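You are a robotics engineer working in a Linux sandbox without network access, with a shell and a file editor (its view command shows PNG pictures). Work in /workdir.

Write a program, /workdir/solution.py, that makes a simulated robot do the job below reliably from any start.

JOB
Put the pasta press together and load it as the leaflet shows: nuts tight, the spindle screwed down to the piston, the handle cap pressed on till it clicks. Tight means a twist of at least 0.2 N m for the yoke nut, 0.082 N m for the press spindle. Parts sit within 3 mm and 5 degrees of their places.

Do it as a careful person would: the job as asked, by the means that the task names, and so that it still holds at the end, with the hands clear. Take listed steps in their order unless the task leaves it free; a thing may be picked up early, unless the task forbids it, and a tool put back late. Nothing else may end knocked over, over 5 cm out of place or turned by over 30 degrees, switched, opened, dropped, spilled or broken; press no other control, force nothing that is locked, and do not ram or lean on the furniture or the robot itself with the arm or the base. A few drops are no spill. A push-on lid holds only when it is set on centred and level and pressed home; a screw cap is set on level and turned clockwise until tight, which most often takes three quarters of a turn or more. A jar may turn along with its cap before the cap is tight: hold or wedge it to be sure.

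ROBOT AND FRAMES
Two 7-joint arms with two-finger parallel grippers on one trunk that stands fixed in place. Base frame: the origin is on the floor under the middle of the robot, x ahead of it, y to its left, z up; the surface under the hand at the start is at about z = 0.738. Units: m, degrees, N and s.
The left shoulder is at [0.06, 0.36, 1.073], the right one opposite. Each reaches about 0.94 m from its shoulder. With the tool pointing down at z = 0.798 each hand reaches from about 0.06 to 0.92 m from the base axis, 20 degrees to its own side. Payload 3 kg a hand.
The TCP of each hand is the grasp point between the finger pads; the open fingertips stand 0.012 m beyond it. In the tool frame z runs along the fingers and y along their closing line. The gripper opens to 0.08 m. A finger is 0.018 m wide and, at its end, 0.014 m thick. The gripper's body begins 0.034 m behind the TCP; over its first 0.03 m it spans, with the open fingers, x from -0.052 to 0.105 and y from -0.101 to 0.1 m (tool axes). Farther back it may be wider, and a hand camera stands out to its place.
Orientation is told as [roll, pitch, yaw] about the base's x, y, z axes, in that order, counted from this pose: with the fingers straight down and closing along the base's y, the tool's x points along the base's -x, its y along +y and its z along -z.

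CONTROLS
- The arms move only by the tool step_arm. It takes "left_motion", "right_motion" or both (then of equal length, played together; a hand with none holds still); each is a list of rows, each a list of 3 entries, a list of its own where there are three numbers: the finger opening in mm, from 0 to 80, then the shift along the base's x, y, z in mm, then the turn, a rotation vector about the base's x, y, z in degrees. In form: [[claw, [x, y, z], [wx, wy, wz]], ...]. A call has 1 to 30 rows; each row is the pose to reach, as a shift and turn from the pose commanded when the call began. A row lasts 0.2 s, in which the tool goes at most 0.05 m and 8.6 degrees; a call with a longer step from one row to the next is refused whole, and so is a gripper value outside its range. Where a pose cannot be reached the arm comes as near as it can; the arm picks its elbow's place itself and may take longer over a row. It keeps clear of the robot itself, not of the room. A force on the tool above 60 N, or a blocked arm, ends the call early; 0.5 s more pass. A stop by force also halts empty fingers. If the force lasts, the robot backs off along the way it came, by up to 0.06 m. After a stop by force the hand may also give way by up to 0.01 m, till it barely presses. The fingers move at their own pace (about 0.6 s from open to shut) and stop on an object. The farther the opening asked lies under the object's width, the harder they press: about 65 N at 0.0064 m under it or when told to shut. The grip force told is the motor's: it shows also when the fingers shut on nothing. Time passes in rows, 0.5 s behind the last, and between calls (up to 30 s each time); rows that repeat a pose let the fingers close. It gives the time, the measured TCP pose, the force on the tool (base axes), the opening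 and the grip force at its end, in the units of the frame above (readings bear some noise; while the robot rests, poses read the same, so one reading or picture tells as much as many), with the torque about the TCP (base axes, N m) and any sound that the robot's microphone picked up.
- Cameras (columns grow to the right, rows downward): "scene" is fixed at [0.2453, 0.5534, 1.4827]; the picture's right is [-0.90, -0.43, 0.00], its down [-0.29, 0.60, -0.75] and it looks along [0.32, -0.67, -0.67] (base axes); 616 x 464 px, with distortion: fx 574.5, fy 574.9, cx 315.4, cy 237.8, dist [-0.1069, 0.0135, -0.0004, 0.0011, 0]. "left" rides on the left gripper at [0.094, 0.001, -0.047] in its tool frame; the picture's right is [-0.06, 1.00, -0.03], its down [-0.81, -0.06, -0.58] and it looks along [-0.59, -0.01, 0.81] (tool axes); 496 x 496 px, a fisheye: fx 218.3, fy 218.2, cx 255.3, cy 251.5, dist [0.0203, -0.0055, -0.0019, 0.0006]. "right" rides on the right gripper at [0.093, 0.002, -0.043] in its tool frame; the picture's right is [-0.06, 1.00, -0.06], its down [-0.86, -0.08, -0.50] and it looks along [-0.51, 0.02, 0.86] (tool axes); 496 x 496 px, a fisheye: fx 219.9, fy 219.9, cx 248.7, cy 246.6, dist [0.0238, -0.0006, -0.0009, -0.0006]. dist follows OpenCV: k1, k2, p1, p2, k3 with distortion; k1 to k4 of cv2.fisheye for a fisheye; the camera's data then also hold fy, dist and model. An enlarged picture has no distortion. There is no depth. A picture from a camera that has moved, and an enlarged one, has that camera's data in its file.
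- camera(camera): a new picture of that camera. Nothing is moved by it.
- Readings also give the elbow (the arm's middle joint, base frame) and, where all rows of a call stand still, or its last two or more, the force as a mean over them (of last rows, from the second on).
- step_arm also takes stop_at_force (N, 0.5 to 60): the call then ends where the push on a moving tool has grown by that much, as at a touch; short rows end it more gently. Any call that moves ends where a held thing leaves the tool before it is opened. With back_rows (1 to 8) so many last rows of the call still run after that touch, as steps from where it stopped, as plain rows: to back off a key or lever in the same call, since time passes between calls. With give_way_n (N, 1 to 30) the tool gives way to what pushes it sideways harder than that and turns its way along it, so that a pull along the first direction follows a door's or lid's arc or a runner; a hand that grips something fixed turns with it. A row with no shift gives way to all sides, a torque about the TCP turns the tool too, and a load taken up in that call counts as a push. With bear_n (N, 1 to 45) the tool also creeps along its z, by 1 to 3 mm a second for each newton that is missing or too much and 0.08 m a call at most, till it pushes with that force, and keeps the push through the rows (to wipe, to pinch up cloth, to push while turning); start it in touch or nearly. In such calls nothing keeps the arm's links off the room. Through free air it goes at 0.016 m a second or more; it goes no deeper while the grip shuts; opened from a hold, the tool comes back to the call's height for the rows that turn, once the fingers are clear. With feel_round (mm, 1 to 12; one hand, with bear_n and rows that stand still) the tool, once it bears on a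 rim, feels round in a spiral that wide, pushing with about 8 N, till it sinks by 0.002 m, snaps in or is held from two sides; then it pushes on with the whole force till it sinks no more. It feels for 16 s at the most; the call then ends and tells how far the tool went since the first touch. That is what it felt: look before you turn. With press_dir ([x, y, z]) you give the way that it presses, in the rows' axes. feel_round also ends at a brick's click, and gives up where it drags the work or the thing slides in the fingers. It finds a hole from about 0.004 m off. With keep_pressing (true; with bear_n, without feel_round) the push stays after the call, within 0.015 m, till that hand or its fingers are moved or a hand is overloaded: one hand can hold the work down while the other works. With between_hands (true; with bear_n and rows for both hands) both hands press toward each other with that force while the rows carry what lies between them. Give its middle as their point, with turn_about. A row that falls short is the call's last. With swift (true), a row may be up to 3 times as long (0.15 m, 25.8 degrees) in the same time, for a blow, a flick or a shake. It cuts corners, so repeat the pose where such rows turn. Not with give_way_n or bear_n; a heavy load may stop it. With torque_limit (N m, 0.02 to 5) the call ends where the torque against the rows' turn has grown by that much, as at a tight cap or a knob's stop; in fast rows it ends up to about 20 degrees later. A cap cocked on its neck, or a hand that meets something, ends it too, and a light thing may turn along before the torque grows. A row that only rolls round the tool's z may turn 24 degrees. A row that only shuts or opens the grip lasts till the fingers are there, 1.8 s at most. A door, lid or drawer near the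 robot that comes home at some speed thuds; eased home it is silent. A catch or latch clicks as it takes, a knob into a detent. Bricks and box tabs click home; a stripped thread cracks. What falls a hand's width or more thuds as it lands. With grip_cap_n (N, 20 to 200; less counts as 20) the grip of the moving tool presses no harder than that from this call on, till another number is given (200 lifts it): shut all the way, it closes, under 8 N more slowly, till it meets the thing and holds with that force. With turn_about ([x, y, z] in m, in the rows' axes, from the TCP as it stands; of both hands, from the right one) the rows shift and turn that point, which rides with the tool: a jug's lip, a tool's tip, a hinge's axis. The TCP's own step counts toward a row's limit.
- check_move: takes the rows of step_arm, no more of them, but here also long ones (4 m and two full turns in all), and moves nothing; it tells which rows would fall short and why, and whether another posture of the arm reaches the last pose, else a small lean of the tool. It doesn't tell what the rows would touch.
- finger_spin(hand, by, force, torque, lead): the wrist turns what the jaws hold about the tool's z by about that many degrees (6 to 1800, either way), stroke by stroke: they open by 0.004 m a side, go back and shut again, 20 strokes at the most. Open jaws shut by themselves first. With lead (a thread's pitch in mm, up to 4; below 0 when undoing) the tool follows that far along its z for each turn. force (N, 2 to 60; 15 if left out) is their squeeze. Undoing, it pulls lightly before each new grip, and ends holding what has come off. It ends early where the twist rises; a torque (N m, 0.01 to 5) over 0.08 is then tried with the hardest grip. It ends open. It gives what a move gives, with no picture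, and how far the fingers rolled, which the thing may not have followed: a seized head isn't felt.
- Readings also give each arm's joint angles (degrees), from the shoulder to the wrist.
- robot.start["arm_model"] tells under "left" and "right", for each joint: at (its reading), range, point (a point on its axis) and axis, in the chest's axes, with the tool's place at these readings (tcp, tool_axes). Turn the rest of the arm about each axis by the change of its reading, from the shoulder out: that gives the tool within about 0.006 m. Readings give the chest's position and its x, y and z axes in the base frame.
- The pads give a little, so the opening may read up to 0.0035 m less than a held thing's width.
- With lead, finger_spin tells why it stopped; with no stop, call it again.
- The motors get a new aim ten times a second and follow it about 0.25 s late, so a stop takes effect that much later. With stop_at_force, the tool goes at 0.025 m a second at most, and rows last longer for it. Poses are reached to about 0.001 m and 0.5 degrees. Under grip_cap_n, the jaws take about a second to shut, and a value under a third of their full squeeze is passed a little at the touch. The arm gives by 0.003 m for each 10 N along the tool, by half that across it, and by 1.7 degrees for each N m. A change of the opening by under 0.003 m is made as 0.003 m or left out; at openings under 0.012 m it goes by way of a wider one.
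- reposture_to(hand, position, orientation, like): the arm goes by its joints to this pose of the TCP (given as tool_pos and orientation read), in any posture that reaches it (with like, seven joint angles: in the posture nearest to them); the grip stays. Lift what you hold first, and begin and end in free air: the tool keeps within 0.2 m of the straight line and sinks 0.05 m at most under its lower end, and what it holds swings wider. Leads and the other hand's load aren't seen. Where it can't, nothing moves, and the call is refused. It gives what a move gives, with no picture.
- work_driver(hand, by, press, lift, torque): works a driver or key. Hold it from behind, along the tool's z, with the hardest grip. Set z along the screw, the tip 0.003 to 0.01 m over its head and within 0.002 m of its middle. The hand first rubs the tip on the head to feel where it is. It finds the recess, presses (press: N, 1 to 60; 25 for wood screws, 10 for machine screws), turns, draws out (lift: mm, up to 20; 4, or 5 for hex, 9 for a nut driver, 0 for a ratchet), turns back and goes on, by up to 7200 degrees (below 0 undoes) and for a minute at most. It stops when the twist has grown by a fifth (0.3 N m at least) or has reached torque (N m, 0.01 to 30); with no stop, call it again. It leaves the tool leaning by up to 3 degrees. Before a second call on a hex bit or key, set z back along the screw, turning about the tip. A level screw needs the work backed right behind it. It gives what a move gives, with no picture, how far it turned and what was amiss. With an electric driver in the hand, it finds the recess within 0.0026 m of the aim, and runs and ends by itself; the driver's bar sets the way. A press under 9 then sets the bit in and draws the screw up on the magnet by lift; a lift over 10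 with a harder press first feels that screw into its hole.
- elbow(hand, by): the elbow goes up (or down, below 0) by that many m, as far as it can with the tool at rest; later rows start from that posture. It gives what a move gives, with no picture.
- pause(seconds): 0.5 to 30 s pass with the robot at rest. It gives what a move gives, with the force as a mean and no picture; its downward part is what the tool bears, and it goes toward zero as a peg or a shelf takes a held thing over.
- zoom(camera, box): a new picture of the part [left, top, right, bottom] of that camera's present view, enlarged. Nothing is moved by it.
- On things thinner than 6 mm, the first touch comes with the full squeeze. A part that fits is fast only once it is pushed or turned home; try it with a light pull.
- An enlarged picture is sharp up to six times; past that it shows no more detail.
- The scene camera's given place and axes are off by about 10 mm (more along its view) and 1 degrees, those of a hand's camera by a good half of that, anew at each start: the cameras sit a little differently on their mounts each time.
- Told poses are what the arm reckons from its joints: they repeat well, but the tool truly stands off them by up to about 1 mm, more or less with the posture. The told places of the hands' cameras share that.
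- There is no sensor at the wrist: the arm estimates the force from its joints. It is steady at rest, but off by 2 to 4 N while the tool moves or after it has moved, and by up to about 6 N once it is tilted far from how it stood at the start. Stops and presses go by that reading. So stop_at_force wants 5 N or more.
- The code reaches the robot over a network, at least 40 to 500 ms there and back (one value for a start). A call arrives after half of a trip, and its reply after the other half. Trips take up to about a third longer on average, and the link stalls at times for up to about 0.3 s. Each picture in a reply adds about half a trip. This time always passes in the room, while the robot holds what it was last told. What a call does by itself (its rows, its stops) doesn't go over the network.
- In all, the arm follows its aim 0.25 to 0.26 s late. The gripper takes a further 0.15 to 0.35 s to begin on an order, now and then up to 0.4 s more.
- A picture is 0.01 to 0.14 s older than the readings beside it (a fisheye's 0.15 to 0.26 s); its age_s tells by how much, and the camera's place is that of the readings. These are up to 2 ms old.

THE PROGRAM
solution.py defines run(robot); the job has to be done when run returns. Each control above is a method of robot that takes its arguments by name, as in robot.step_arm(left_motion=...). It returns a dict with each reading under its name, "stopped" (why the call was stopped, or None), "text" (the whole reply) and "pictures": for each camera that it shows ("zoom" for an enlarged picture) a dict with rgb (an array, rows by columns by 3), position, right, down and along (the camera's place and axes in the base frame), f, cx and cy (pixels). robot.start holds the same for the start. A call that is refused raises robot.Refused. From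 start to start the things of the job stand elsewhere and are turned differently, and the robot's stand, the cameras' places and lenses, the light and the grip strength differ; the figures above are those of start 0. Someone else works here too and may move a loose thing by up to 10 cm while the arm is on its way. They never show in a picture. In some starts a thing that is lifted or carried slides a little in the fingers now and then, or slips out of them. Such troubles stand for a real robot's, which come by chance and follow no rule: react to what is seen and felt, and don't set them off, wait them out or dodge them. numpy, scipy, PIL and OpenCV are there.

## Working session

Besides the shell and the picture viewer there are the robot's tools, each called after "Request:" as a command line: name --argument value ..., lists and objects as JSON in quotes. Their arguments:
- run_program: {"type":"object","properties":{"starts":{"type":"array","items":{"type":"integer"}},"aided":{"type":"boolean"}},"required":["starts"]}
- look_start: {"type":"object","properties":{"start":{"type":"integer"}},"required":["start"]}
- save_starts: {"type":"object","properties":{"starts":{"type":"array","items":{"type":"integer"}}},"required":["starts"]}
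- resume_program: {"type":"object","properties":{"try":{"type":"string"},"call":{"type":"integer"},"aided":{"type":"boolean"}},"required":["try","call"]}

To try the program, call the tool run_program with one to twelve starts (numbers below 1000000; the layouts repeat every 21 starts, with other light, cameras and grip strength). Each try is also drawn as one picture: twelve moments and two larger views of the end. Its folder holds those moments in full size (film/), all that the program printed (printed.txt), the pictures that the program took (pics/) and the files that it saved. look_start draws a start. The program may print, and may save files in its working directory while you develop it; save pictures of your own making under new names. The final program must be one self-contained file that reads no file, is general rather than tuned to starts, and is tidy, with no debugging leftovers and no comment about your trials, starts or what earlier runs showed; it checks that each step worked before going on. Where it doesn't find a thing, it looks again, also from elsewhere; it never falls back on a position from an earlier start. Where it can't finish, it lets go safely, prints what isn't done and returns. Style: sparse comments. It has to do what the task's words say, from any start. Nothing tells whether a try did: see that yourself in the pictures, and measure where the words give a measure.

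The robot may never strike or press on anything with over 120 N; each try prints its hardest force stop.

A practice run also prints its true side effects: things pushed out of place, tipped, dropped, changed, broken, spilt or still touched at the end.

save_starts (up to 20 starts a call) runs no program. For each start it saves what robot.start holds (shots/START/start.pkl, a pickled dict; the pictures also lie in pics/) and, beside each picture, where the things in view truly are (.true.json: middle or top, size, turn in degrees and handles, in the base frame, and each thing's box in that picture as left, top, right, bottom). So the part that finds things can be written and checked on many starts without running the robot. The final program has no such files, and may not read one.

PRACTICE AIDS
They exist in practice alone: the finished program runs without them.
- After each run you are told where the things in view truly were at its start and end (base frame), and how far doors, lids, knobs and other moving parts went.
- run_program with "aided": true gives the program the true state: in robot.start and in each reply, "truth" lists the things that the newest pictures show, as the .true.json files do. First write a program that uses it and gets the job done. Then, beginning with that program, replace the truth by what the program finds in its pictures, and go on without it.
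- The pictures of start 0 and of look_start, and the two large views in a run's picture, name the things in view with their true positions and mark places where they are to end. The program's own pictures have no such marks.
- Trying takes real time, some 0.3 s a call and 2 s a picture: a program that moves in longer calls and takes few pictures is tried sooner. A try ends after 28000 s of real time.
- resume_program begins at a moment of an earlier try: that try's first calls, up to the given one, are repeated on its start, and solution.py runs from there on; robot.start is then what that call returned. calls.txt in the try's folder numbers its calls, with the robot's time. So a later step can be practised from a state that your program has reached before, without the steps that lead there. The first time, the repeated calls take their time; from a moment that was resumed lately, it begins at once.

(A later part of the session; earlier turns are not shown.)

```bash
cd /workdir && cat tmp/build && ls && wc -l src/*
```

```text
#!/bin/bash
# build            -> dev build;  build RUN CP -> dev build resuming from a checkpoint;  build final
cd /workdir
if [ "$1" = final ]; then
  cat src/*.py | grep -v '# dev$' | sed 's/^          self.persist(self.survey)/        self.persist(self.survey)/' > solution.py
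else
  R=None; [ -n "$1" ] && R="'/workdir/runs/$1/cp_$2.pkl'" && grep "CHECKPOINT $2 " runs/$1/log.txt
  (cat src/*.py tmp/dev.py; echo "RESUME = $R"; [ -n "$3" ] && cat $3) > solution.py
fi
python -m py_compile solution.py && (python -m pyflakes solution.py 2>/dev/null; true)
__pycache__
old
pics
runs
shots
solution.py
src
start0
tmp
   228 src/a_base.py
   242 src/b_arm.py
   293 src/c_shapes.py
   257 src/d_find.py
   170 src/e_body.py
   371 src/f_plan.py
   390 src/g_work.py
   500 src/h_job.py
  2451 total
```

```bash
cd /workdir && tmp/build && tail -5 solution.py && wc solution.py && cat tmp/dev.py && cat tmp/sm
```

```text
    if job.bench and not job.load:
        st = job.bench.stand; a = job.arm; a.claw = 0.08
        job.look_down(st.pos + [-0.2, 0, 0.33], attitude(0, (0, -25, 0)))
        cv2.imwrite('final.png', a.zoom(st.world([0, 0, 195]), 0.16).rgb[..., ::-1])
RESUME = None
  2530  15371 126291 solution.py


import traceback as _tb, pickle as _pk, os as _os, time as _time
np.set_printoptions(precision=2, suppress=True, linewidth=220)
_LOG = open('log.txt', 'w')
def log(*a):
    print(*[round(float(x), 2) if isinstance(x, (float, np.floating)) else x for x in a], file=_LOG, flush=True)
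def _swivel(r, side):
    sh = np.array([0.06, 0.36 if side == 'left' else -0.36, 1.073]); e = np.array(r[side + '_elbow']) - sh
    ax = Rotation.from_euler('xyz', r[side + '_orientation'], degrees=True).as_matrix() @ FINGERS_DOWN
    w = np.array(r[side + '_tool_pos']) - 0.207 * ax[:, 2] - sh
    q = r[side + '_joint angles']
    return f'{e @ unit(np.cross(UP, w)) * 1e3:.0f}/{q[4]:.0f}/{q[6]:.0f}'
class Spy:
    def __init__(self, robot):
        self.r, self.n, self.start = robot, 0, robot.start
    def __getstate__(self): return {'n': self.n}
    def __setstate__(self, d): self.__dict__.update(d)
    def __getattr__(self, name):
        if name.startswith('__'): raise AttributeError(name)
        f = getattr(self.r, name)
        if name == 'Refused': return f
        def g(**k):
            self.n += 1
            r = f(**k)
            side = k.get('hand') or next((s for s in ('left', 'right') if s + '_motion' in k), None)
            if side and side + '_tool_pos' in r:
                m = k.get(side + '_motion')
                extra = {a: b for a, b in k.items() if 'motion' not in a and a != 'hand'}
                other = {a: b for a, b in r.items() if not a.startswith(('left', 'right', 'chest', 'stopped in')) and a not in ('text', 'pictures', 'clock', 'truth') and b}
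                if other.get('stopped') and 'left the tool' in other['stopped']: other['stopped'] = 'LEFT row' + other['stopped'][14:17]
                if other.get('stopped') and 'changed by as much' in other['stopped']: other['stopped'] = 'TOUCH'
                log(f'  #{self.n} t{r["clock"]:.0f} {side[0]}', name if not m else f'{len(m)}r c{m[-1][0]:.0f} {np.round(m[-1][1], 1)}', extra or '', '->', np.round(np.array(r[side + '_tool_pos']) * 1e3, 1),
                    'F', np.round(r[side + '_contact_force'], 1), 'Mz', r[side + '_moment'][2], 'o', r[side + '_opening'] * 1e3, 'g', r[side + '_grip_force'], 'sw', _swivel(r, side), other or '')
                if name != 'step_arm' or 'feel_round' in k: log('     TEXT', [l for l in r['text'].split('\n') if not l.startswith(('left', 'right', 'chest', 'clock'))])
            elif name == 'zoom': log(f'  #{self.n} zoom')
            return r
        return g
def checkpoint(job, name):
    log('CHECKPOINT', name, 'call', job.arms[0].robot.n)
    import zlib
    _pk.dump(zlib.compress(_freeze(job), 1), open(f'cp_{name}.pkl', 'wb'))
def _freeze(job):
    import io
    class P(_pk.Pickler):
        def persistent_id(self, o):
            if isinstance(o, type) and globals().get(o.__name__) is o and o.__name__ != 'Rotation': return o.__name__
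            if o is job.surveyed and o:
                if not _os.path.exists('views.pkl'): _pk.dump([{**v.__dict__, 'slopes': {}} for v in o], open('views.pkl', 'wb'))
                return 'views'
            if isinstance(o, Shape): return 'shape:' + next(k for k, v in SHAPES.items() if v is o)
    keep = job.bench.clutter; job.bench.clutter = np.clip(np.rint(keep / 0.0005), 0, 255).astype(np.uint8)
    b = io.BytesIO(); P(b, 1).dump(job); job.bench.clutter = keep; return b.getvalue()
def thaw(path, robot):
    import io
    class U(_pk.Unpickler):
        def persistent_load(self, i):
            if i == 'views':
                vs = _pk.load(open(_os.path.dirname(path) + '/views.pkl', 'rb')); out = [View.__new__(View) for _ in vs]
                for v, d in zip(out, vs): v.__dict__.update(d)
                return out
            return SHAPES[i[6:]] if i.startswith('shape:') else globals()[i]
    import zlib
    job = U(io.BytesIO(zlib.decompress(_pk.load(open(path, 'rb'))))).load()
    job.bench.clutter = job.bench.clutter.astype(np.float32) * 0.0005
    if not hasattr(job, 'width'): job.width = job.hold and job.hold.width
    if robot: job.arms[0].robot.__dict__.update(r=robot, start=robot.start)
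    return job

_init = Worker.__init__
Worker.__init__ = lambda self, robot: None if RESUME else _init(self, robot)
def resumed(job, robot):
    return thaw(RESUME, robot.r) if RESUME else job
def final_look(job):
    if job.bench and not job.load:
        st = job.bench.stand; a = job.arm; a.claw = 0.08
        job.look_down(st.pos + [-0.2, 0, 0.33], attitude(0, (0, -25, 0)))
        cv2.imwrite('final.png', a.zoom(st.world([0, 0, 195]), 0.16).rgb[..., ::-1])
#!/usr/bin/env python
"""sm RUN: per start the troubles, slips and retries"""
import sys,glob,re
for d in sorted(glob.glob(f'/workdir/runs/{sys.argv[1]}*'),key=lambda d:int(d.split('start')[1])):
    out=[]; kind=''; call=0; feet=0
    def flush():
        if feet>1: out.append(f'{kind}x{feet}')
    for l in open(d+'/log.txt'):
        w=l.split()
        if l.startswith('  #'):
            call=w[0]
            if 'LEFT' in l and '[0. 0. 0.]' not in l: out.append(f'SLIP({kind}{call} r{l.split("LEFT row")[1][:3].strip()} z{l.split("->")[1].split("]")[0].split()[-1]})')
            elif 'blocked' in l: out.append(f'BLOCK({kind}{call})')
            elif 'stopped in row' in l: out.append(f'STOP({kind}{call})')
            if 'thud' in l or 'crack' in l: out.append(f'thud{call}')
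        elif l.startswith('PICK'): flush(); kind=w[1]; feet=0
        elif l.startswith('foot') and w[-1] in('True','False'): feet+=1
        elif l.startswith('in hand'):
            v=[float(x) for x in l.split('[')[1].replace(']',' ').split()]
            if max(map(abs,v[:3]))>2.5 or abs(v[3])>2.5: out.append(f'slid({w[2]}{call} {v[0]:.0f},{v[2]:.0f},{v[3]:.0f}d s{v[4]})')
        elif l.startswith('DROP'): out.append(f'DROP({w[1]}{call} z{float(l.split("]")[0].split()[-1]):.0f})')
        elif l.startswith('FOUND'): out.append(f'F({w[1][:3]} {w[2]} {w[-1]})')
        elif l.startswith('TROUBLE') and 'slipped' in l: feet=0
        elif l.startswith('xstock'):
            v=[float(x) for x in l.split('[')[1].replace(']',' ').split()[:3]]
            if max(map(abs,v))>6: out.append(f'found({w[1]} {v[0]:.0f},{v[1]:.0f})')
        elif l.startswith('TROUBLE'): flush(); feet=0; out.append(f'!{call} '+l.split(': ',1)[1].strip().replace('the ','').replace('is not where it was','missed').replace('is nowhere to be seen','lost'))
    flush(); print(d.split('start')[1]+':',' | '.join(out)[:int(sys.argv[2]) if len(sys.argv)>2 else 900])
```

Request:
run_program --starts '[44,45,46,47,48,49,50,51,52,53,54,55]'

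```text
start 44: the program ran to its end; ended at 3312 s after 1479 calls; force stops 0; side effects: none; picture: runs/047_start44/film.png
truly, at the start (base frame, m): bronze die middle [0.878, -0.137, 0.738], turned 134.0 degrees; press barrel middle [0.66, -0.003, 0.777], turned 46.0 degrees; roll of stiff dough middle [0.773, 0.293, 0.763], turned 61.0 degrees; press piston middle [0.556, 0.252, 0.748], turned -87.0 degrees; press pillar middle [0.753, -0.132, 0.804], turned -14.0 degrees; press pillar middle [0.774, -0.192, 0.804], turned -141.0 degrees; press yoke middle [0.819, 0.188, 0.742], turned 76.0 degrees; press handle middle [0.84, 0.043, 0.738], turned 132.0 degrees; yoke nut middle [0.588, -0.027, 0.738], turned -155.0 degrees; yoke nut middle [0.581, -0.114, 0.738], turned -30.0 degrees; press spindle middle [0.82, -0.21, 0.799], turned 153.0 degrees; handle cap middle [0.484, 0.084, 0.74], turned 174.0 degrees
truly, at the end (base frame, m): bronze die middle [0.745, 0.065, 0.808], turned -179.0 degrees; press barrel middle [0.745, 0.065, 0.853], turned 3.0 degrees; roll of stiff dough middle [0.745, 0.067, 0.848], turned 82.0 degrees; press piston middle [0.746, 0.064, 0.899], turned 14.0 degrees; press pillar middle [0.757, 0.01, 0.868], turned -122.0 degrees; press pillar middle [0.733, 0.12, 0.868], turned -122.0 degrees; press yoke middle [0.745, 0.065, 0.943], turned 102.0 degrees; press handle middle [0.745, 0.064, 1.017], turned 114.0 degrees; yoke nut middle [0.757, 0.009, 0.955], turned 141.0 degrees; yoke nut middle [0.733, 0.12, 0.955], turned -128.0 degrees; press spindle middle [0.745, 0.065, 0.976], turned 24.0 degrees; handle cap middle [0.745, 0.065, 1.035], turned -175.0 degrees; sauce pot middle [0.529, 0.469, 0.752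], turned -119.0 degrees
The pasta press is put together and loaded.

start 45: the program ran to its end; ended at 2199 s after 887 calls; force stops 0; side effects: none; picture: runs/047_start45/film.png
truly, at the start (base frame, m): bronze die middle [0.619, -0.183, 0.75], turned 23.0 degrees; press barrel middle [0.662, 0.218, 0.792], turned 67.0 degrees; roll of stiff dough middle [0.807, -0.024, 0.777], turned 76.0 degrees; press piston middle [0.422, 0.108, 0.761], turned -6.0 degrees; press pillar middle [0.726, -0.273, 0.82], turned -32.0 degrees; press pillar middle [0.707, -0.321, 0.82], turned -138.0 degrees; press yoke middle [0.785, 0.151, 0.755], turned 114.0 degrees; press handle middle [0.686, -0.037, 0.75], turned -24.0 degrees; yoke nut middle [0.761, -0.17, 0.75], turned 99.0 degrees; yoke nut middle [0.514, 0.05, 0.75], turned 83.0 degrees; press spindle middle [0.712, -0.366, 0.816], turned -167.0 degrees; handle cap middle [0.531, -0.114, 0.752], turned 140.0 degrees; peg board middle [0.723, -0.307, 0.763], turned -101.0 degrees; sauce pot lid middle [0.633, 0.34, 0.756], turned -54.0 degrees; hard cheese cube middle [0.742, 0.313, 0.762], turned -98.0 degrees
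truly, at the end (base frame, m): bronze die middle [0.684, -0.02, 0.824], turned -87.0 degrees; press barrel middle [0.684, -0.02, 0.873], turned 65.0 degrees; roll of stiff dough middle [0.686, -0.02, 0.867], turned 158.0 degrees; press piston middle [0.684, -0.02, 0.921], turned 172.0 degrees; press pillar middle [0.674, -0.079, 0.888], turned 2.0 degrees; press pillar middle [0.695, 0.038, 0.888], turned -159.0 degrees; press yoke middle [0.684, -0.021, 0.967], turned 80.0 degrees; press handle middle [0.684, -0.021, 1.046], turned -147.0 degrees; yoke nut middle [0.695, 0.038, 0.98], turned 45.0 degrees; yoke nut middle [0.673, -0.079, 0.98], turned 117.0 degrees; press spindle middle [0.684, -0.021, 1.002], turned 127.0 degrees; handle cap middle [0.684, -0.021, 1.064], turned 160.0 degrees
The pasta press is put together and loaded.

start 46: the program ran to its end; ended at 1584 s after 621 calls; force stops 0; side effects: none; picture: runs/047_start46/film.png
truly, at the start (base frame, m): bronze die middle [0.556, -0.15, 0.745], turned 106.0 degrees; press barrel middle [0.639, -0.226, 0.785], turned 109.0 degrees; roll of stiff dough middle [0.667, 0.124, 0.771], turned -93.0 degrees; press piston middle [0.577, -0.085, 0.756], turned 50.0 degrees; press pillar middle [0.823, -0.198, 0.812], turned -21.0 degrees; press pillar middle [0.836, -0.283, 0.812], turned 77.0 degrees; press yoke middle [0.724, -0.351, 0.75], turned -108.0 degrees; press handle middle [0.818, 0.143, 0.745], turned 1.0 degrees; yoke nut middle [0.469, -0.335, 0.745], turned 102.0 degrees; yoke nut middle [0.878, -0.39, 0.745], turned -128.0 degrees; press spindle middle [0.801, -0.315, 0.808], turned -70.0 degrees; handle cap middle [0.615, 0.128, 0.747], turned 128.0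 degrees
truly, at the end (base frame, m): bronze die middle [0.729, -0.121, 0.816], turned 106.0 degrees; press barrel middle [0.729, -0.121, 0.862], turned 89.0 degrees; roll of stiff dough middle [0.73, -0.119, 0.857], turned -137.0 degrees; press piston middle [0.73, -0.121, 0.909], turned 65.0 degrees; press pillar middle [0.734, -0.064, 0.877], turned -82.0 degrees; press pillar middle [0.725, -0.178, 0.877], turned 83.0 degrees; press yoke middle [0.729, -0.12, 0.953], turned -95.0 degrees; press handle middle [0.729, -0.121, 1.028], turned -94.0 degrees; yoke nut middle [0.725, -0.178, 0.965], turned 113.0 degrees; yoke nut middle [0.734, -0.064, 0.965], turned -34.0 degrees; press spindle middle [0.729, -0.12, 0.986], turned 175.0 degrees; handle cap middle [0.729, -0.12, 1.046], turned 104.0 degrees
The pasta press is put together and loaded.

start 47: the program ran to its end; ended at 2163 s after 971 calls; force stops 0; side effects: none; picture: runs/047_start47/film.png
truly, at the start (base frame, m): bronze die middle [0.565, 0.15, 0.739], turned -96.0 degrees; press barrel middle [0.628, 0.238, 0.779], turned -11.0 degrees; roll of stiff dough middle [0.715, 0.262, 0.765], turned -151.0 degrees; press piston middle [0.852, 0.395, 0.749], turned 54.0 degrees; press pillar middle [0.748, -0.057, 0.806], turned -134.0 degrees; press pillar middle [0.761, -0.09, 0.806], turned -18.0 degrees; press yoke middle [0.783, 0.174, 0.743], turned -98.0 degrees; press handle middle [0.571, -0.027, 0.739], turned -130.0 degrees; yoke nut middle [0.841, 0.037, 0.739], turned 82.0 degrees; yoke nut middle [0.838, -0.171, 0.739], turned 42.0 degrees; press spindle middle [0.765, -0.141, 0.802], turned -44.0 degrees; handle cap middle [0.648, -0.245, 0.741],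 turned -119.0 degrees; sauce pot lid middle [0.554, 0.443, 0.745], turned -68.0 degrees; hard cheese cube middle [0.669, 0.419, 0.751], turned -92.0 degrees; hard cheese cube middle [0.672, 0.469, 0.751], turned -100.0 degrees; peg board middle [0.762, -0.109, 0.751], turned -89.0 degrees
truly, at the end (base frame, m): bronze die middle [0.703, 0.096, 0.81], turned -114.0 degrees; press barrel middle [0.702, 0.096, 0.857], turned -32.0 degrees; roll of stiff dough middle [0.702, 0.096, 0.852], turned -72.0 degrees; press piston middle [0.703, 0.096, 0.904], turned 18.0 degrees; press pillar middle [0.708, 0.038, 0.872], turned -117.0 degrees; press pillar middle [0.698, 0.154, 0.872], turned -18.0 degrees; press yoke middle [0.703, 0.095, 0.948], turned 95.0 degrees; press handle middle [0.703, 0.095, 1.025], turned 64.0 degrees; yoke nut middle [0.698, 0.154, 0.961], turned -60.0 degrees; yoke nut middle [0.708, 0.038, 0.961], turned 31.0 degrees; press spindle middle [0.703, 0.095, 0.982], turned -115.0 degrees; handle cap middle [0.703, 0.095, 1.042], turned -124.0 degrees
The pasta press is put together and loaded.

start 48: the program ran to its end; ended at 1559 s after 701 calls; force stops 0; side effects: none; picture: runs/047_start48/film.png
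truly, at the start (base frame, m): bronze die middle [0.545, 0.331, 0.741], turned 157.0 degrees; press barrel middle [0.519, 0.225, 0.782], turned -1.0 degrees; roll of stiff dough middle [0.391, 0.381, 0.767], turned -79.0 degrees; press piston middle [0.657, 0.353, 0.751], turned -71.0 degrees; press pillar middle [0.679, -0.052, 0.81], turned 91.0 degrees; press pillar middle [0.666, -0.09, 0.81], turned 4.0 degrees; press yoke middle [0.536, -0.119, 0.746], turned -96.0 degrees; press handle middle [0.749, 0.337, 0.741], turned 77.0 degrees; yoke nut middle [0.532, 0.145, 0.741], turned 1.0 degrees; yoke nut middle [0.733, 0.095, 0.741], turned 101.0 degrees; press spindle middle [0.678, -0.158, 0.805], turned -33.0 degrees; peg board middle [0.683, -0.099, 0.753], turned -94.0 degrees
truly, at the end (base frame, m): bronze die middle [0.637, 0.148, 0.814], turned 115.0 degrees; press barrel middle [0.637, 0.148, 0.861], turned -7.0 degrees; roll of stiff dough middle [0.637, 0.148, 0.856], turned -86.0 degrees; press piston middle [0.638, 0.148, 0.909], turned -73.0 degrees; press pillar middle [0.638, 0.207, 0.877], turned 144.0 degrees; press pillar middle [0.635, 0.089, 0.877], turned 41.0 degrees; press yoke middle [0.636, 0.148, 0.955], turned -91.0 degrees; press handle middle [0.636, 0.148, 1.033], turned -73.0 degrees; yoke nut middle [0.638, 0.207, 0.967], turned -16.0 degrees; yoke nut middle [0.635, 0.089, 0.967], turned 103.0 degrees; press spindle middle [0.636, 0.148, 0.989], turned 106.0 degrees; handle cap middle [0.636, 0.148, 1.051], turned 116.0 degrees; sauce pot middle [0.487, 0.594, 0.754], turned -75.0 degrees
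The pasta press is put together and loaded.

start 49: the program ran to its end; ended at 1986 s after 745 calls; force stops 0; side effects: none; picture: runs/047_start49/film.png
truly, at the start (base frame, m): bronze die middle [0.807, -0.349, 0.739], turned 169.0 degrees; press barrel middle [0.577, 0.144, 0.78], turned 1.0 degrees; roll of stiff dough middle [0.556, 0.295, 0.765], turned 64.0 degrees; press piston middle [0.616, 0.035, 0.75], turned 144.0 degrees; press pillar middle [0.762, -0.282, 0.808], turned 163.0 degrees; press pillar middle [0.72, -0.294, 0.808], turned -87.0 degrees; press yoke middle [0.579, -0.331, 0.744], turned -99.0 degrees; press handle middle [0.776, -0.04, 0.739], turned -119.0 degrees; yoke nut middle [0.604, -0.114, 0.739], turned 9.0 degrees; yoke nut middle [0.462, -0.143, 0.739], turned 149.0 degrees; press spindle middle [0.691, -0.352, 0.803], turned -74.0 degrees; handle cap middle [0.519, -0.089, 0.741], turned -32.0 degrees; hard cheese cube middle [0.768, 0.242, 0.75], turned -87.0 degrees; sauce pot lid middle [0.664, 0.278, 0.745], turned -108.0 degrees; hard cheese cube middle [0.767, 0.292, 0.75], turned -95.0 degrees; cheese board middle [0.767, 0.292, 0.736], turned -89.0 degrees
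truly, at the end (base frame, m): bronze die middle [0.7, -0.067, 0.812], turned 62.0 degrees; press barrel middle [0.7, -0.068, 0.859], turned -50.0 degrees; roll of stiff dough middle [0.7, -0.069, 0.854], turned 97.0 degrees; press piston middle [0.701, -0.068, 0.907], turned 153.0 degrees; press pillar middle [0.712, -0.01, 0.874], turned 157.0 degrees; press pillar middle [0.689, -0.125, 0.874], turned -48.0 degrees; press yoke middle [0.7, -0.067, 0.952], turned 78.0 degrees; press handle middle [0.7, -0.067, 1.029], turned -111.0 degrees; yoke nut middle [0.712, -0.01, 0.964], turned -34.0 degrees; yoke nut middle [0.688, -0.125, 0.964], turned 77.0 degrees; press spindle middle [0.7, -0.067, 0.986], turned 158.0 degrees; handle cap middle [0.7, -0.067, 1.047], turned -3.0 degrees
The pasta press is put together and loaded.

start 50: the program ran to its end; ended at 1523 s after 941 calls; force stops 0; side effects: none; picture: runs/047_start50/film.png
truly, at the start (base frame, m): bronze die middle [0.599, -0.197, 0.748], turned -176.0 degrees; press barrel middle [0.701, 0.077, 0.787], turned -56.0 degrees; roll of stiff dough middle [0.541, 0.049, 0.773], turned 6.0 degrees; press piston middle [0.793, 0.007, 0.758], turned -126.0 degrees; press pillar middle [0.814, -0.235, 0.814], turned -120.0 degrees; press pillar middle [0.777, -0.295, 0.814], turned 60.0 degrees; press yoke middle [0.819, 0.254, 0.752], turned -53.0 degrees; press handle middle [0.826, -0.152, 0.748], turned -29.0 degrees; yoke nut middle [0.634, -0.277, 0.748], turned -16.0 degrees; yoke nut middle [0.619, -0.045, 0.748], turned -53.0 degrees; press spindle middle [0.778, -0.36, 0.809], turned 11.0 degrees; handle cap middle [0.597, -0.365, 0.749], turned 139.0 degrees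; peg board middle [0.795, -0.306, 0.76], turned -108.0 degrees; hard cheese cube middle [0.597, 0.205, 0.761], turned -121.0 degrees; hard cheese cube middle [0.625, 0.249, 0.761], turned -129.0 degrees; hard cheese cube middle [0.654, 0.292, 0.761], turned -119.0 degrees
truly, at the end (base frame, m): bronze die middle [0.729, -0.112, 0.818], turned 178.0 degrees; press barrel middle [0.728, -0.111, 0.863], turned -42.0 degrees; roll of stiff dough middle [0.73, -0.11, 0.858], turned -8.0 degrees; press piston middle [0.728, -0.112, 0.909], turned -116.0 degrees; press pillar middle [0.719, -0.056, 0.878], turned -153.0 degrees; press pillar middle [0.738, -0.167, 0.878], turned 24.0 degrees; press yoke middle [0.819, 0.254, 0.752], turned -53.0 degrees; press handle middle [0.791, -0.123, 0.748], turned -17.0 degrees; yoke nut middle [0.634, -0.277, 0.748], turned -16.0 degrees; yoke nut middle [0.481, -0.097, 0.748], turned -123.0 degrees; press spindle middle [0.778, -0.36, 0.809], turned 11.0 degrees; handle cap middle [0.597, -0.365, 0.749], turned 139.0 degrees
Not done: yoke, nut, nut, spindle, handle, cap; the yoke is not where it was.

start 51: the program ran to its end; ended at 1903 s after 937 calls; force stops 0; side effects: press handle is still touched; picture: runs/047_start51/film.png
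truly, at the start (base frame, m): bronze die middle [0.668, 0.237, 0.743], turned -71.0 degrees; press barrel middle [0.726, 0.135, 0.785], turned 119.0 degrees; roll of stiff dough middle [0.726, 0.019, 0.77], turned 125.0 degrees; press piston middle [0.723, 0.26, 0.754], turned 117.0 degrees; press pillar middle [0.756, -0.071, 0.813], turned 55.0 degrees; press pillar middle [0.775, -0.138, 0.813], turned 162.0 degrees; press yoke middle [0.742, 0.391, 0.748], turned 83.0 degrees; press handle middle [0.558, 0.039, 0.743], turned -90.0 degrees; yoke nut middle [0.452, 0.271, 0.743], turned 78.0 degrees; yoke nut middle [0.688, -0.134, 0.743], turned -114.0 degrees; press spindle middle [0.798, -0.168, 0.808], turned -150.0 degrees; handle cap middle [0.467, -0.095, 0.745], turned -168.0 degrees; hard cheese cube middle [0.653, 0.431, 0.756], turned -57.0 degrees; hard cheese cube middle [0.625, 0.478, 0.756], turned -65.0 degrees; sauce pot lid middle [0.523, 0.465, 0.749], turned -86.0 degrees; hard cheese cube middle [0.597, 0.524, 0.756], turned -55.0 degrees
truly, at the end (base frame, m): bronze die middle [0.648, 0.099, 0.817], turned 9.0 degrees; press barrel middle [0.648, 0.099, 0.865], turned -136.0 degrees; roll of stiff dough middle [0.647, 0.1, 0.86], turned 80.0 degrees; press piston middle [0.648, 0.098, 0.914], turned 12.0 degrees; press pillar middle [0.653, 0.039, 0.881], turned 62.0 degrees; press pillar middle [0.643, 0.159, 0.881], turned -113.0 degrees; press yoke middle [0.648, 0.099, 0.96], turned 95.0 degrees; press handle middle [0.138, 0.242, 0.752], turned -128.0 degrees; yoke nut middle [0.652, 0.039, 0.973], turned -48.0 degrees; yoke nut middle [0.643, 0.159, 0.973], turned -86.0 degrees; press spindle middle [0.648, 0.099, 0.995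], turned -11.0 degrees; handle cap middle [0.467, -0.095, 0.745], turned -168.0 degrees; sauce pot middle [0.454, 0.523, 0.754], turned -127.0 degrees
Not done: handle, cap; the handle is nowhere to be seen.

start 52: the program ran to its end; ended at 2210 s after 1085 calls; force stops 0; side effects: none; picture: runs/047_start52/film.png
truly, at the start (base frame, m): bronze die middle [0.57, 0.17, 0.751], turned -105.0 degrees; press barrel middle [0.485, 0.045, 0.79], turned -133.0 degrees; roll of stiff dough middle [0.69, 0.122, 0.776], turned -60.0 degrees; press piston middle [0.674, 0.215, 0.761], turned -59.0 degrees; press pillar middle [0.696, -0.25, 0.817], turned -47.0 degrees; press pillar middle [0.736, -0.32, 0.817], turned -103.0 degrees; press yoke middle [0.804, 0.167, 0.755], turned -105.0 degrees; press handle middle [0.742, -0.084, 0.751], turned -104.0 degrees; yoke nut middle [0.782, -0.41, 0.751], turned -146.0 degrees; yoke nut middle [0.619, -0.094, 0.751], turned 1.0 degrees; press spindle middle [0.719, -0.375, 0.813], turned -168.0 degrees; handle cap middle [0.529, -0.207, 0.753], turned -72.0 degrees; peg board middle [0.728, -0.309, 0.763], turned -78.0 degrees; pasta press leaflet middle [0.933, -0.145, 0.872], turned -99.0 degrees
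truly, at the end (base frame, m): bronze die middle [0.681, -0.065, 0.821], turned 157.0 degrees; press barrel middle [0.681, -0.065, 0.866], turned -52.0 degrees; roll of stiff dough middle [0.683, -0.065, 0.861], turned -51.0 degrees; press piston middle [0.682, -0.065, 0.912], turned -24.0 degrees; press pillar middle [0.671, -0.121, 0.881], turned 42.0 degrees; press pillar middle [0.69, -0.009, 0.881], turned -73.0 degrees; press yoke middle [0.681, -0.065, 0.956], turned -100.0 degrees; press handle middle [0.681, -0.065, 1.031], turned 64.0 degrees; yoke nut middle [0.671, -0.121, 0.969], turned -134.0 degrees; yoke nut middle [0.69, -0.009, 0.969], turned -3.0 degrees; press spindle middle [0.681, -0.065, 0.989], turned -117.0 degrees; handle cap middle [0.681, -0.065, 1.049], turned -67.0 degrees
The pasta press is put together and loaded.

start 53: the program ran to its end; ended at 1848 s after 734 calls; force stops 0; side effects: none; picture: runs/047_start53/film.png
truly, at the start (base frame, m): bronze die middle [0.786, 0.24, 0.742], turned -76.0 degrees; press barrel middle [0.802, 0.521, 0.782], turned 15.0 degrees; roll of stiff dough middle [0.621, 0.425, 0.768], turned -125.0 degrees; press piston middle [0.726, 0.442, 0.752], turned -28.0 degrees; press pillar middle [0.827, 0.115, 0.809], turned 138.0 degrees; press pillar middle [0.784, 0.07, 0.809], turned -33.0 degrees; press yoke middle [0.598, 0.15, 0.746], turned -84.0 degrees; press handle middle [0.481, 0.446, 0.742], turned 152.0 degrees; yoke nut middle [0.628, 0.272, 0.742], turned 58.0 degrees; yoke nut middle [0.565, 0.316, 0.742], turned 90.0 degrees; press spindle middle [0.749, 0.031, 0.805], turned 103.0 degrees; handle cap middle [0.473, 0.118, 0.743], turned 64.0 degrees
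truly, at the end (base frame, m): press barrel middle [0.704, 0.3, 0.859], turned 3.0 degrees; roll of stiff dough middle [0.706, 0.3, 0.854], turned -156.0 degrees; press piston middle [0.704, 0.3, 0.906], turned 55.0 degrees; press pillar middle [0.702, 0.358, 0.874], turned 107.0 degrees; press pillar middle [0.707, 0.243, 0.874], turned 10.0 degrees; press yoke middle [0.705, 0.301, 0.951], turned -87.0 degrees; press handle middle [0.705, 0.301, 1.027], turned 137.0 degrees; yoke nut middle [0.702, 0.358, 0.963], turned 107.0 degrees; yoke nut middle [0.707, 0.243, 0.963], turned 17.0 degrees; press spindle middle [0.705, 0.301, 0.984], turned 46.0 degrees; handle cap middle [0.705, 0.301, 1.044], turned 97.0 degrees
The pasta press is put together and loaded.

start 54: the program ran to its end; ended at 880 s after 548 calls; force stops 0; side effects: none; picture: runs/047_start54/film.png
truly, at the start (base frame, m): bronze die middle [0.539, -0.097, 0.745], turned -106.0 degrees; press barrel middle [0.822, 0.3, 0.784], turned 100.0 degrees; roll of stiff dough middle [0.632, 0.14, 0.77], turned -98.0 degrees; press piston middle [0.597, 0.372, 0.755], turned 117.0 degrees; press pillar middle [0.887, 0.068, 0.811], turned 36.0 degrees; press pillar middle [0.87, 0.008, 0.811], turned 36.0 degrees; press yoke middle [0.595, 0.002, 0.75], turned -104.0 degrees; press handle middle [0.798, 0.516, 0.745], turned -3.0 degrees; yoke nut middle [0.478, 0.326, 0.745], turned 121.0 degrees; yoke nut middle [0.596, 0.233, 0.745], turned -56.0 degrees; press spindle middle [0.878, -0.046, 0.806], turned 90.0 degrees; handle cap middle [0.67, 0.203, 0.747], turned -167.0 degrees; sauce pot lid middle [0.528, 0.518, 0.751], turned -61.0 degrees; hard cheese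 cube middle [0.652, 0.535, 0.757], turned -86.0 degrees; sauce pot middle [0.559, 0.626, 0.76], turned -71.0 degrees; hard cheese cube middle [0.65, 0.588, 0.757], turned -94.0 degrees
truly, at the end (base frame, m): bronze die middle [0.539, -0.097, 0.745], turned -106.0 degrees; press barrel middle [0.822, 0.3, 0.784], turned 100.0 degrees; roll of stiff dough middle [0.5, 0.139, 0.77], turned -154.0 degrees; press piston middle [0.597, 0.372, 0.755], turned 117.0 degrees; press pillar middle [0.887, 0.068, 0.811], turned 36.0 degrees; press pillar middle [0.87, 0.008, 0.811], turned 36.0 degrees; press yoke middle [0.595, 0.002, 0.75], turned -104.0 degrees; press handle middle [0.798, 0.516, 0.745], turned -3.0 degrees; yoke nut middle [0.478, 0.326, 0.745], turned 121.0 degrees; yoke nut middle [0.596, 0.233, 0.745], turned -56.0 degrees; press spindle middle [0.878, -0.046, 0.806], turned 90.0 degrees; handle cap middle [0.67, 0.203, 0.747], turned -167.0 degrees
Not done: die, barrel, dough, piston, pillar, pillar, yoke, nut, nut, spindle, handle, cap; the cap is not where it was.

start 55: the program ran to its end; ended at 1772 s after 775 calls; force stops 0; side effects: none; picture: runs/047_start55/film.png
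truly, at the start (base frame, m): bronze die middle [0.687, 0.236, 0.754], turned -37.0 degrees; press barrel middle [0.851, 0.462, 0.794], turned 26.0 degrees; roll of stiff dough middle [0.846, 0.273, 0.78], turned 102.0 degrees; press piston middle [0.764, 0.026, 0.765], turned 47.0 degrees; press pillar middle [0.812, -0.029, 0.82], turned 80.0 degrees; press pillar middle [0.811, -0.115, 0.82], turned -138.0 degrees; press yoke middle [0.635, 0.354, 0.759], turned -135.0 degrees; press handle middle [0.555, -0.051, 0.754], turned -67.0 degrees; yoke nut middle [0.633, 0.155, 0.754], turned 39.0 degrees; yoke nut middle [0.829, 0.16, 0.754], turned 152.0 degrees; press spindle middle [0.823, -0.153, 0.816], turned 177.0 degrees; handle cap middle [0.557, 0.232, 0.756], turned 116.0 degrees; sauce pot lid middle [0.681, 0.576, 0.761], turned -65.0 degrees
truly, at the end (base frame, m): bronze die middle [0.75, 0.183, 0.824], turned 81.0 degrees; press barrel middle [0.749, 0.183, 0.87], turned 69.0 degrees; roll of stiff dough middle [0.748, 0.183, 0.865], turned 92.0 degrees; press piston middle [0.75, 0.183, 0.916], turned 20.0 degrees; press pillar middle [0.762, 0.239, 0.885], turned 70.0 degrees; press pillar middle [0.737, 0.128, 0.885], turned -144.0 degrees; press yoke middle [0.75, 0.183, 0.959], turned -102.0 degrees; press handle middle [0.75, 0.183, 1.034], turned -127.0 degrees; yoke nut middle [0.738, 0.128, 0.971], turned 112.0 degrees; yoke nut middle [0.762, 0.239, 0.971], turned 105.0 degrees; press spindle middle [0.75, 0.183, 0.992], turned -37.0 degrees; handle cap middle [0.75, 0.183, 1.051], turned 99.0 degrees
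The pasta press is put together and loaded.
```

```bash
cd /workdir && tmp/sm 047 1500; grep -l BUG runs/047*/log.txt
```

```text
44: slid(spindle#119 -1,6,-0d s0.41) | SLIP(die#261 r1 z909.3) | thud#261 | F(die 0 1.19) | SLIP(pillar#343 r12 z900.9) | F(pil 0 1.32) | slid(pillar#517 -14,4,-7d s0.29) | !#517 pillar has turned in fingers | SLIP(pillar#519 r10 z1087.3) | thud#519 | F(pil 90 0.6) | F(pil 0 1.22) | slid(die#820 -2,5,-1d s0.65) | SLIP(pillar#947 r9 z1111.4) | thud#947 | F(pil 90 0.59) | SLIP(pillar#1006 r7 z950.2) | thud#1006 | F(pil 90 0.64) | F(pil 0 1.16) | SLIP(pillar#1116 r4 z984.9) | F(pil 0 1.19)
45: slid(dough#299 -7,11,1d s0.37) | !#316 piston missed | F(pis 0 1.28) | slid(yoke#507 2,3,1d s0.55) | yokex2 | slid(handle#737 -1,5,-0d s0.59) | SLIP(handle#759 r5 z928.1) | thud#759 | F(han 0 1.33)
46: !#289 yoke missed | F(yok 0 0.92)
47: SLIP(piston#324 r11 z815.4) | F(pis 0 1.46) | SLIP(handle#765 r8 z778.4) | F(han 0 1.24) | SLIP(handle#828 r6 z936.1) | thud#828 | F(han 0 1.21)
48: 
49: !#642 spindle is stuck on its thread
50: !#498 yoke missed | F(yok 0 0.66) | !#561 yoke missed | F(yok 0 0.66) | !#623 yoke missed | F(yok 0 0.69) | !#684 yoke missed | F(yok 0 0.67) | !#746 yoke missed | F(yok 0 0.68) | !#808 yoke missed | F(yok 0 0.65) | !#869 yoke missed | F(yok 0 0.68) | !#931 yoke missed
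51: slid(pillar#275 -1,18,-0d s0.56) | SLIP(nut#365 r6 z968.) | thud#365 | F(nut 0 1.02) | SLIP(nut#435 r5 z800.9) | F(nut 0 1.16) | SLIP(handle#647 r3 z900.7) | thud#647 | !#788 handle lost | !#926 handle lost
52: SLIP(die#299 r4 z814.5) | F(die 0 1.21) | SLIP(barrel#398 r7 z1004.1) | thud#398 | F(bar 92.7 0.75) | F(bar 0 1.41) | !#1046 cap missed
53: SLIP(die#212 r10 z799.) | F(die 0 0.92) | yokex2
54: !#137 cap missed | F(cap 0 1.18) | !#195 cap missed | F(cap 0 1.19) | !#252 cap missed | F(cap 0 1.2) | !#308 cap missed | F(cap 0 1.07) | !#365 cap missed | F(cap 0 1.15) | !#422 cap missed | F(cap 0 1.2) | !#479 cap missed | F(cap 0 1.2) | !#537 cap missed
55: !#346 left arm was stopped on its way | slid(dough#394 -3,-6,-1d s0.3)
```

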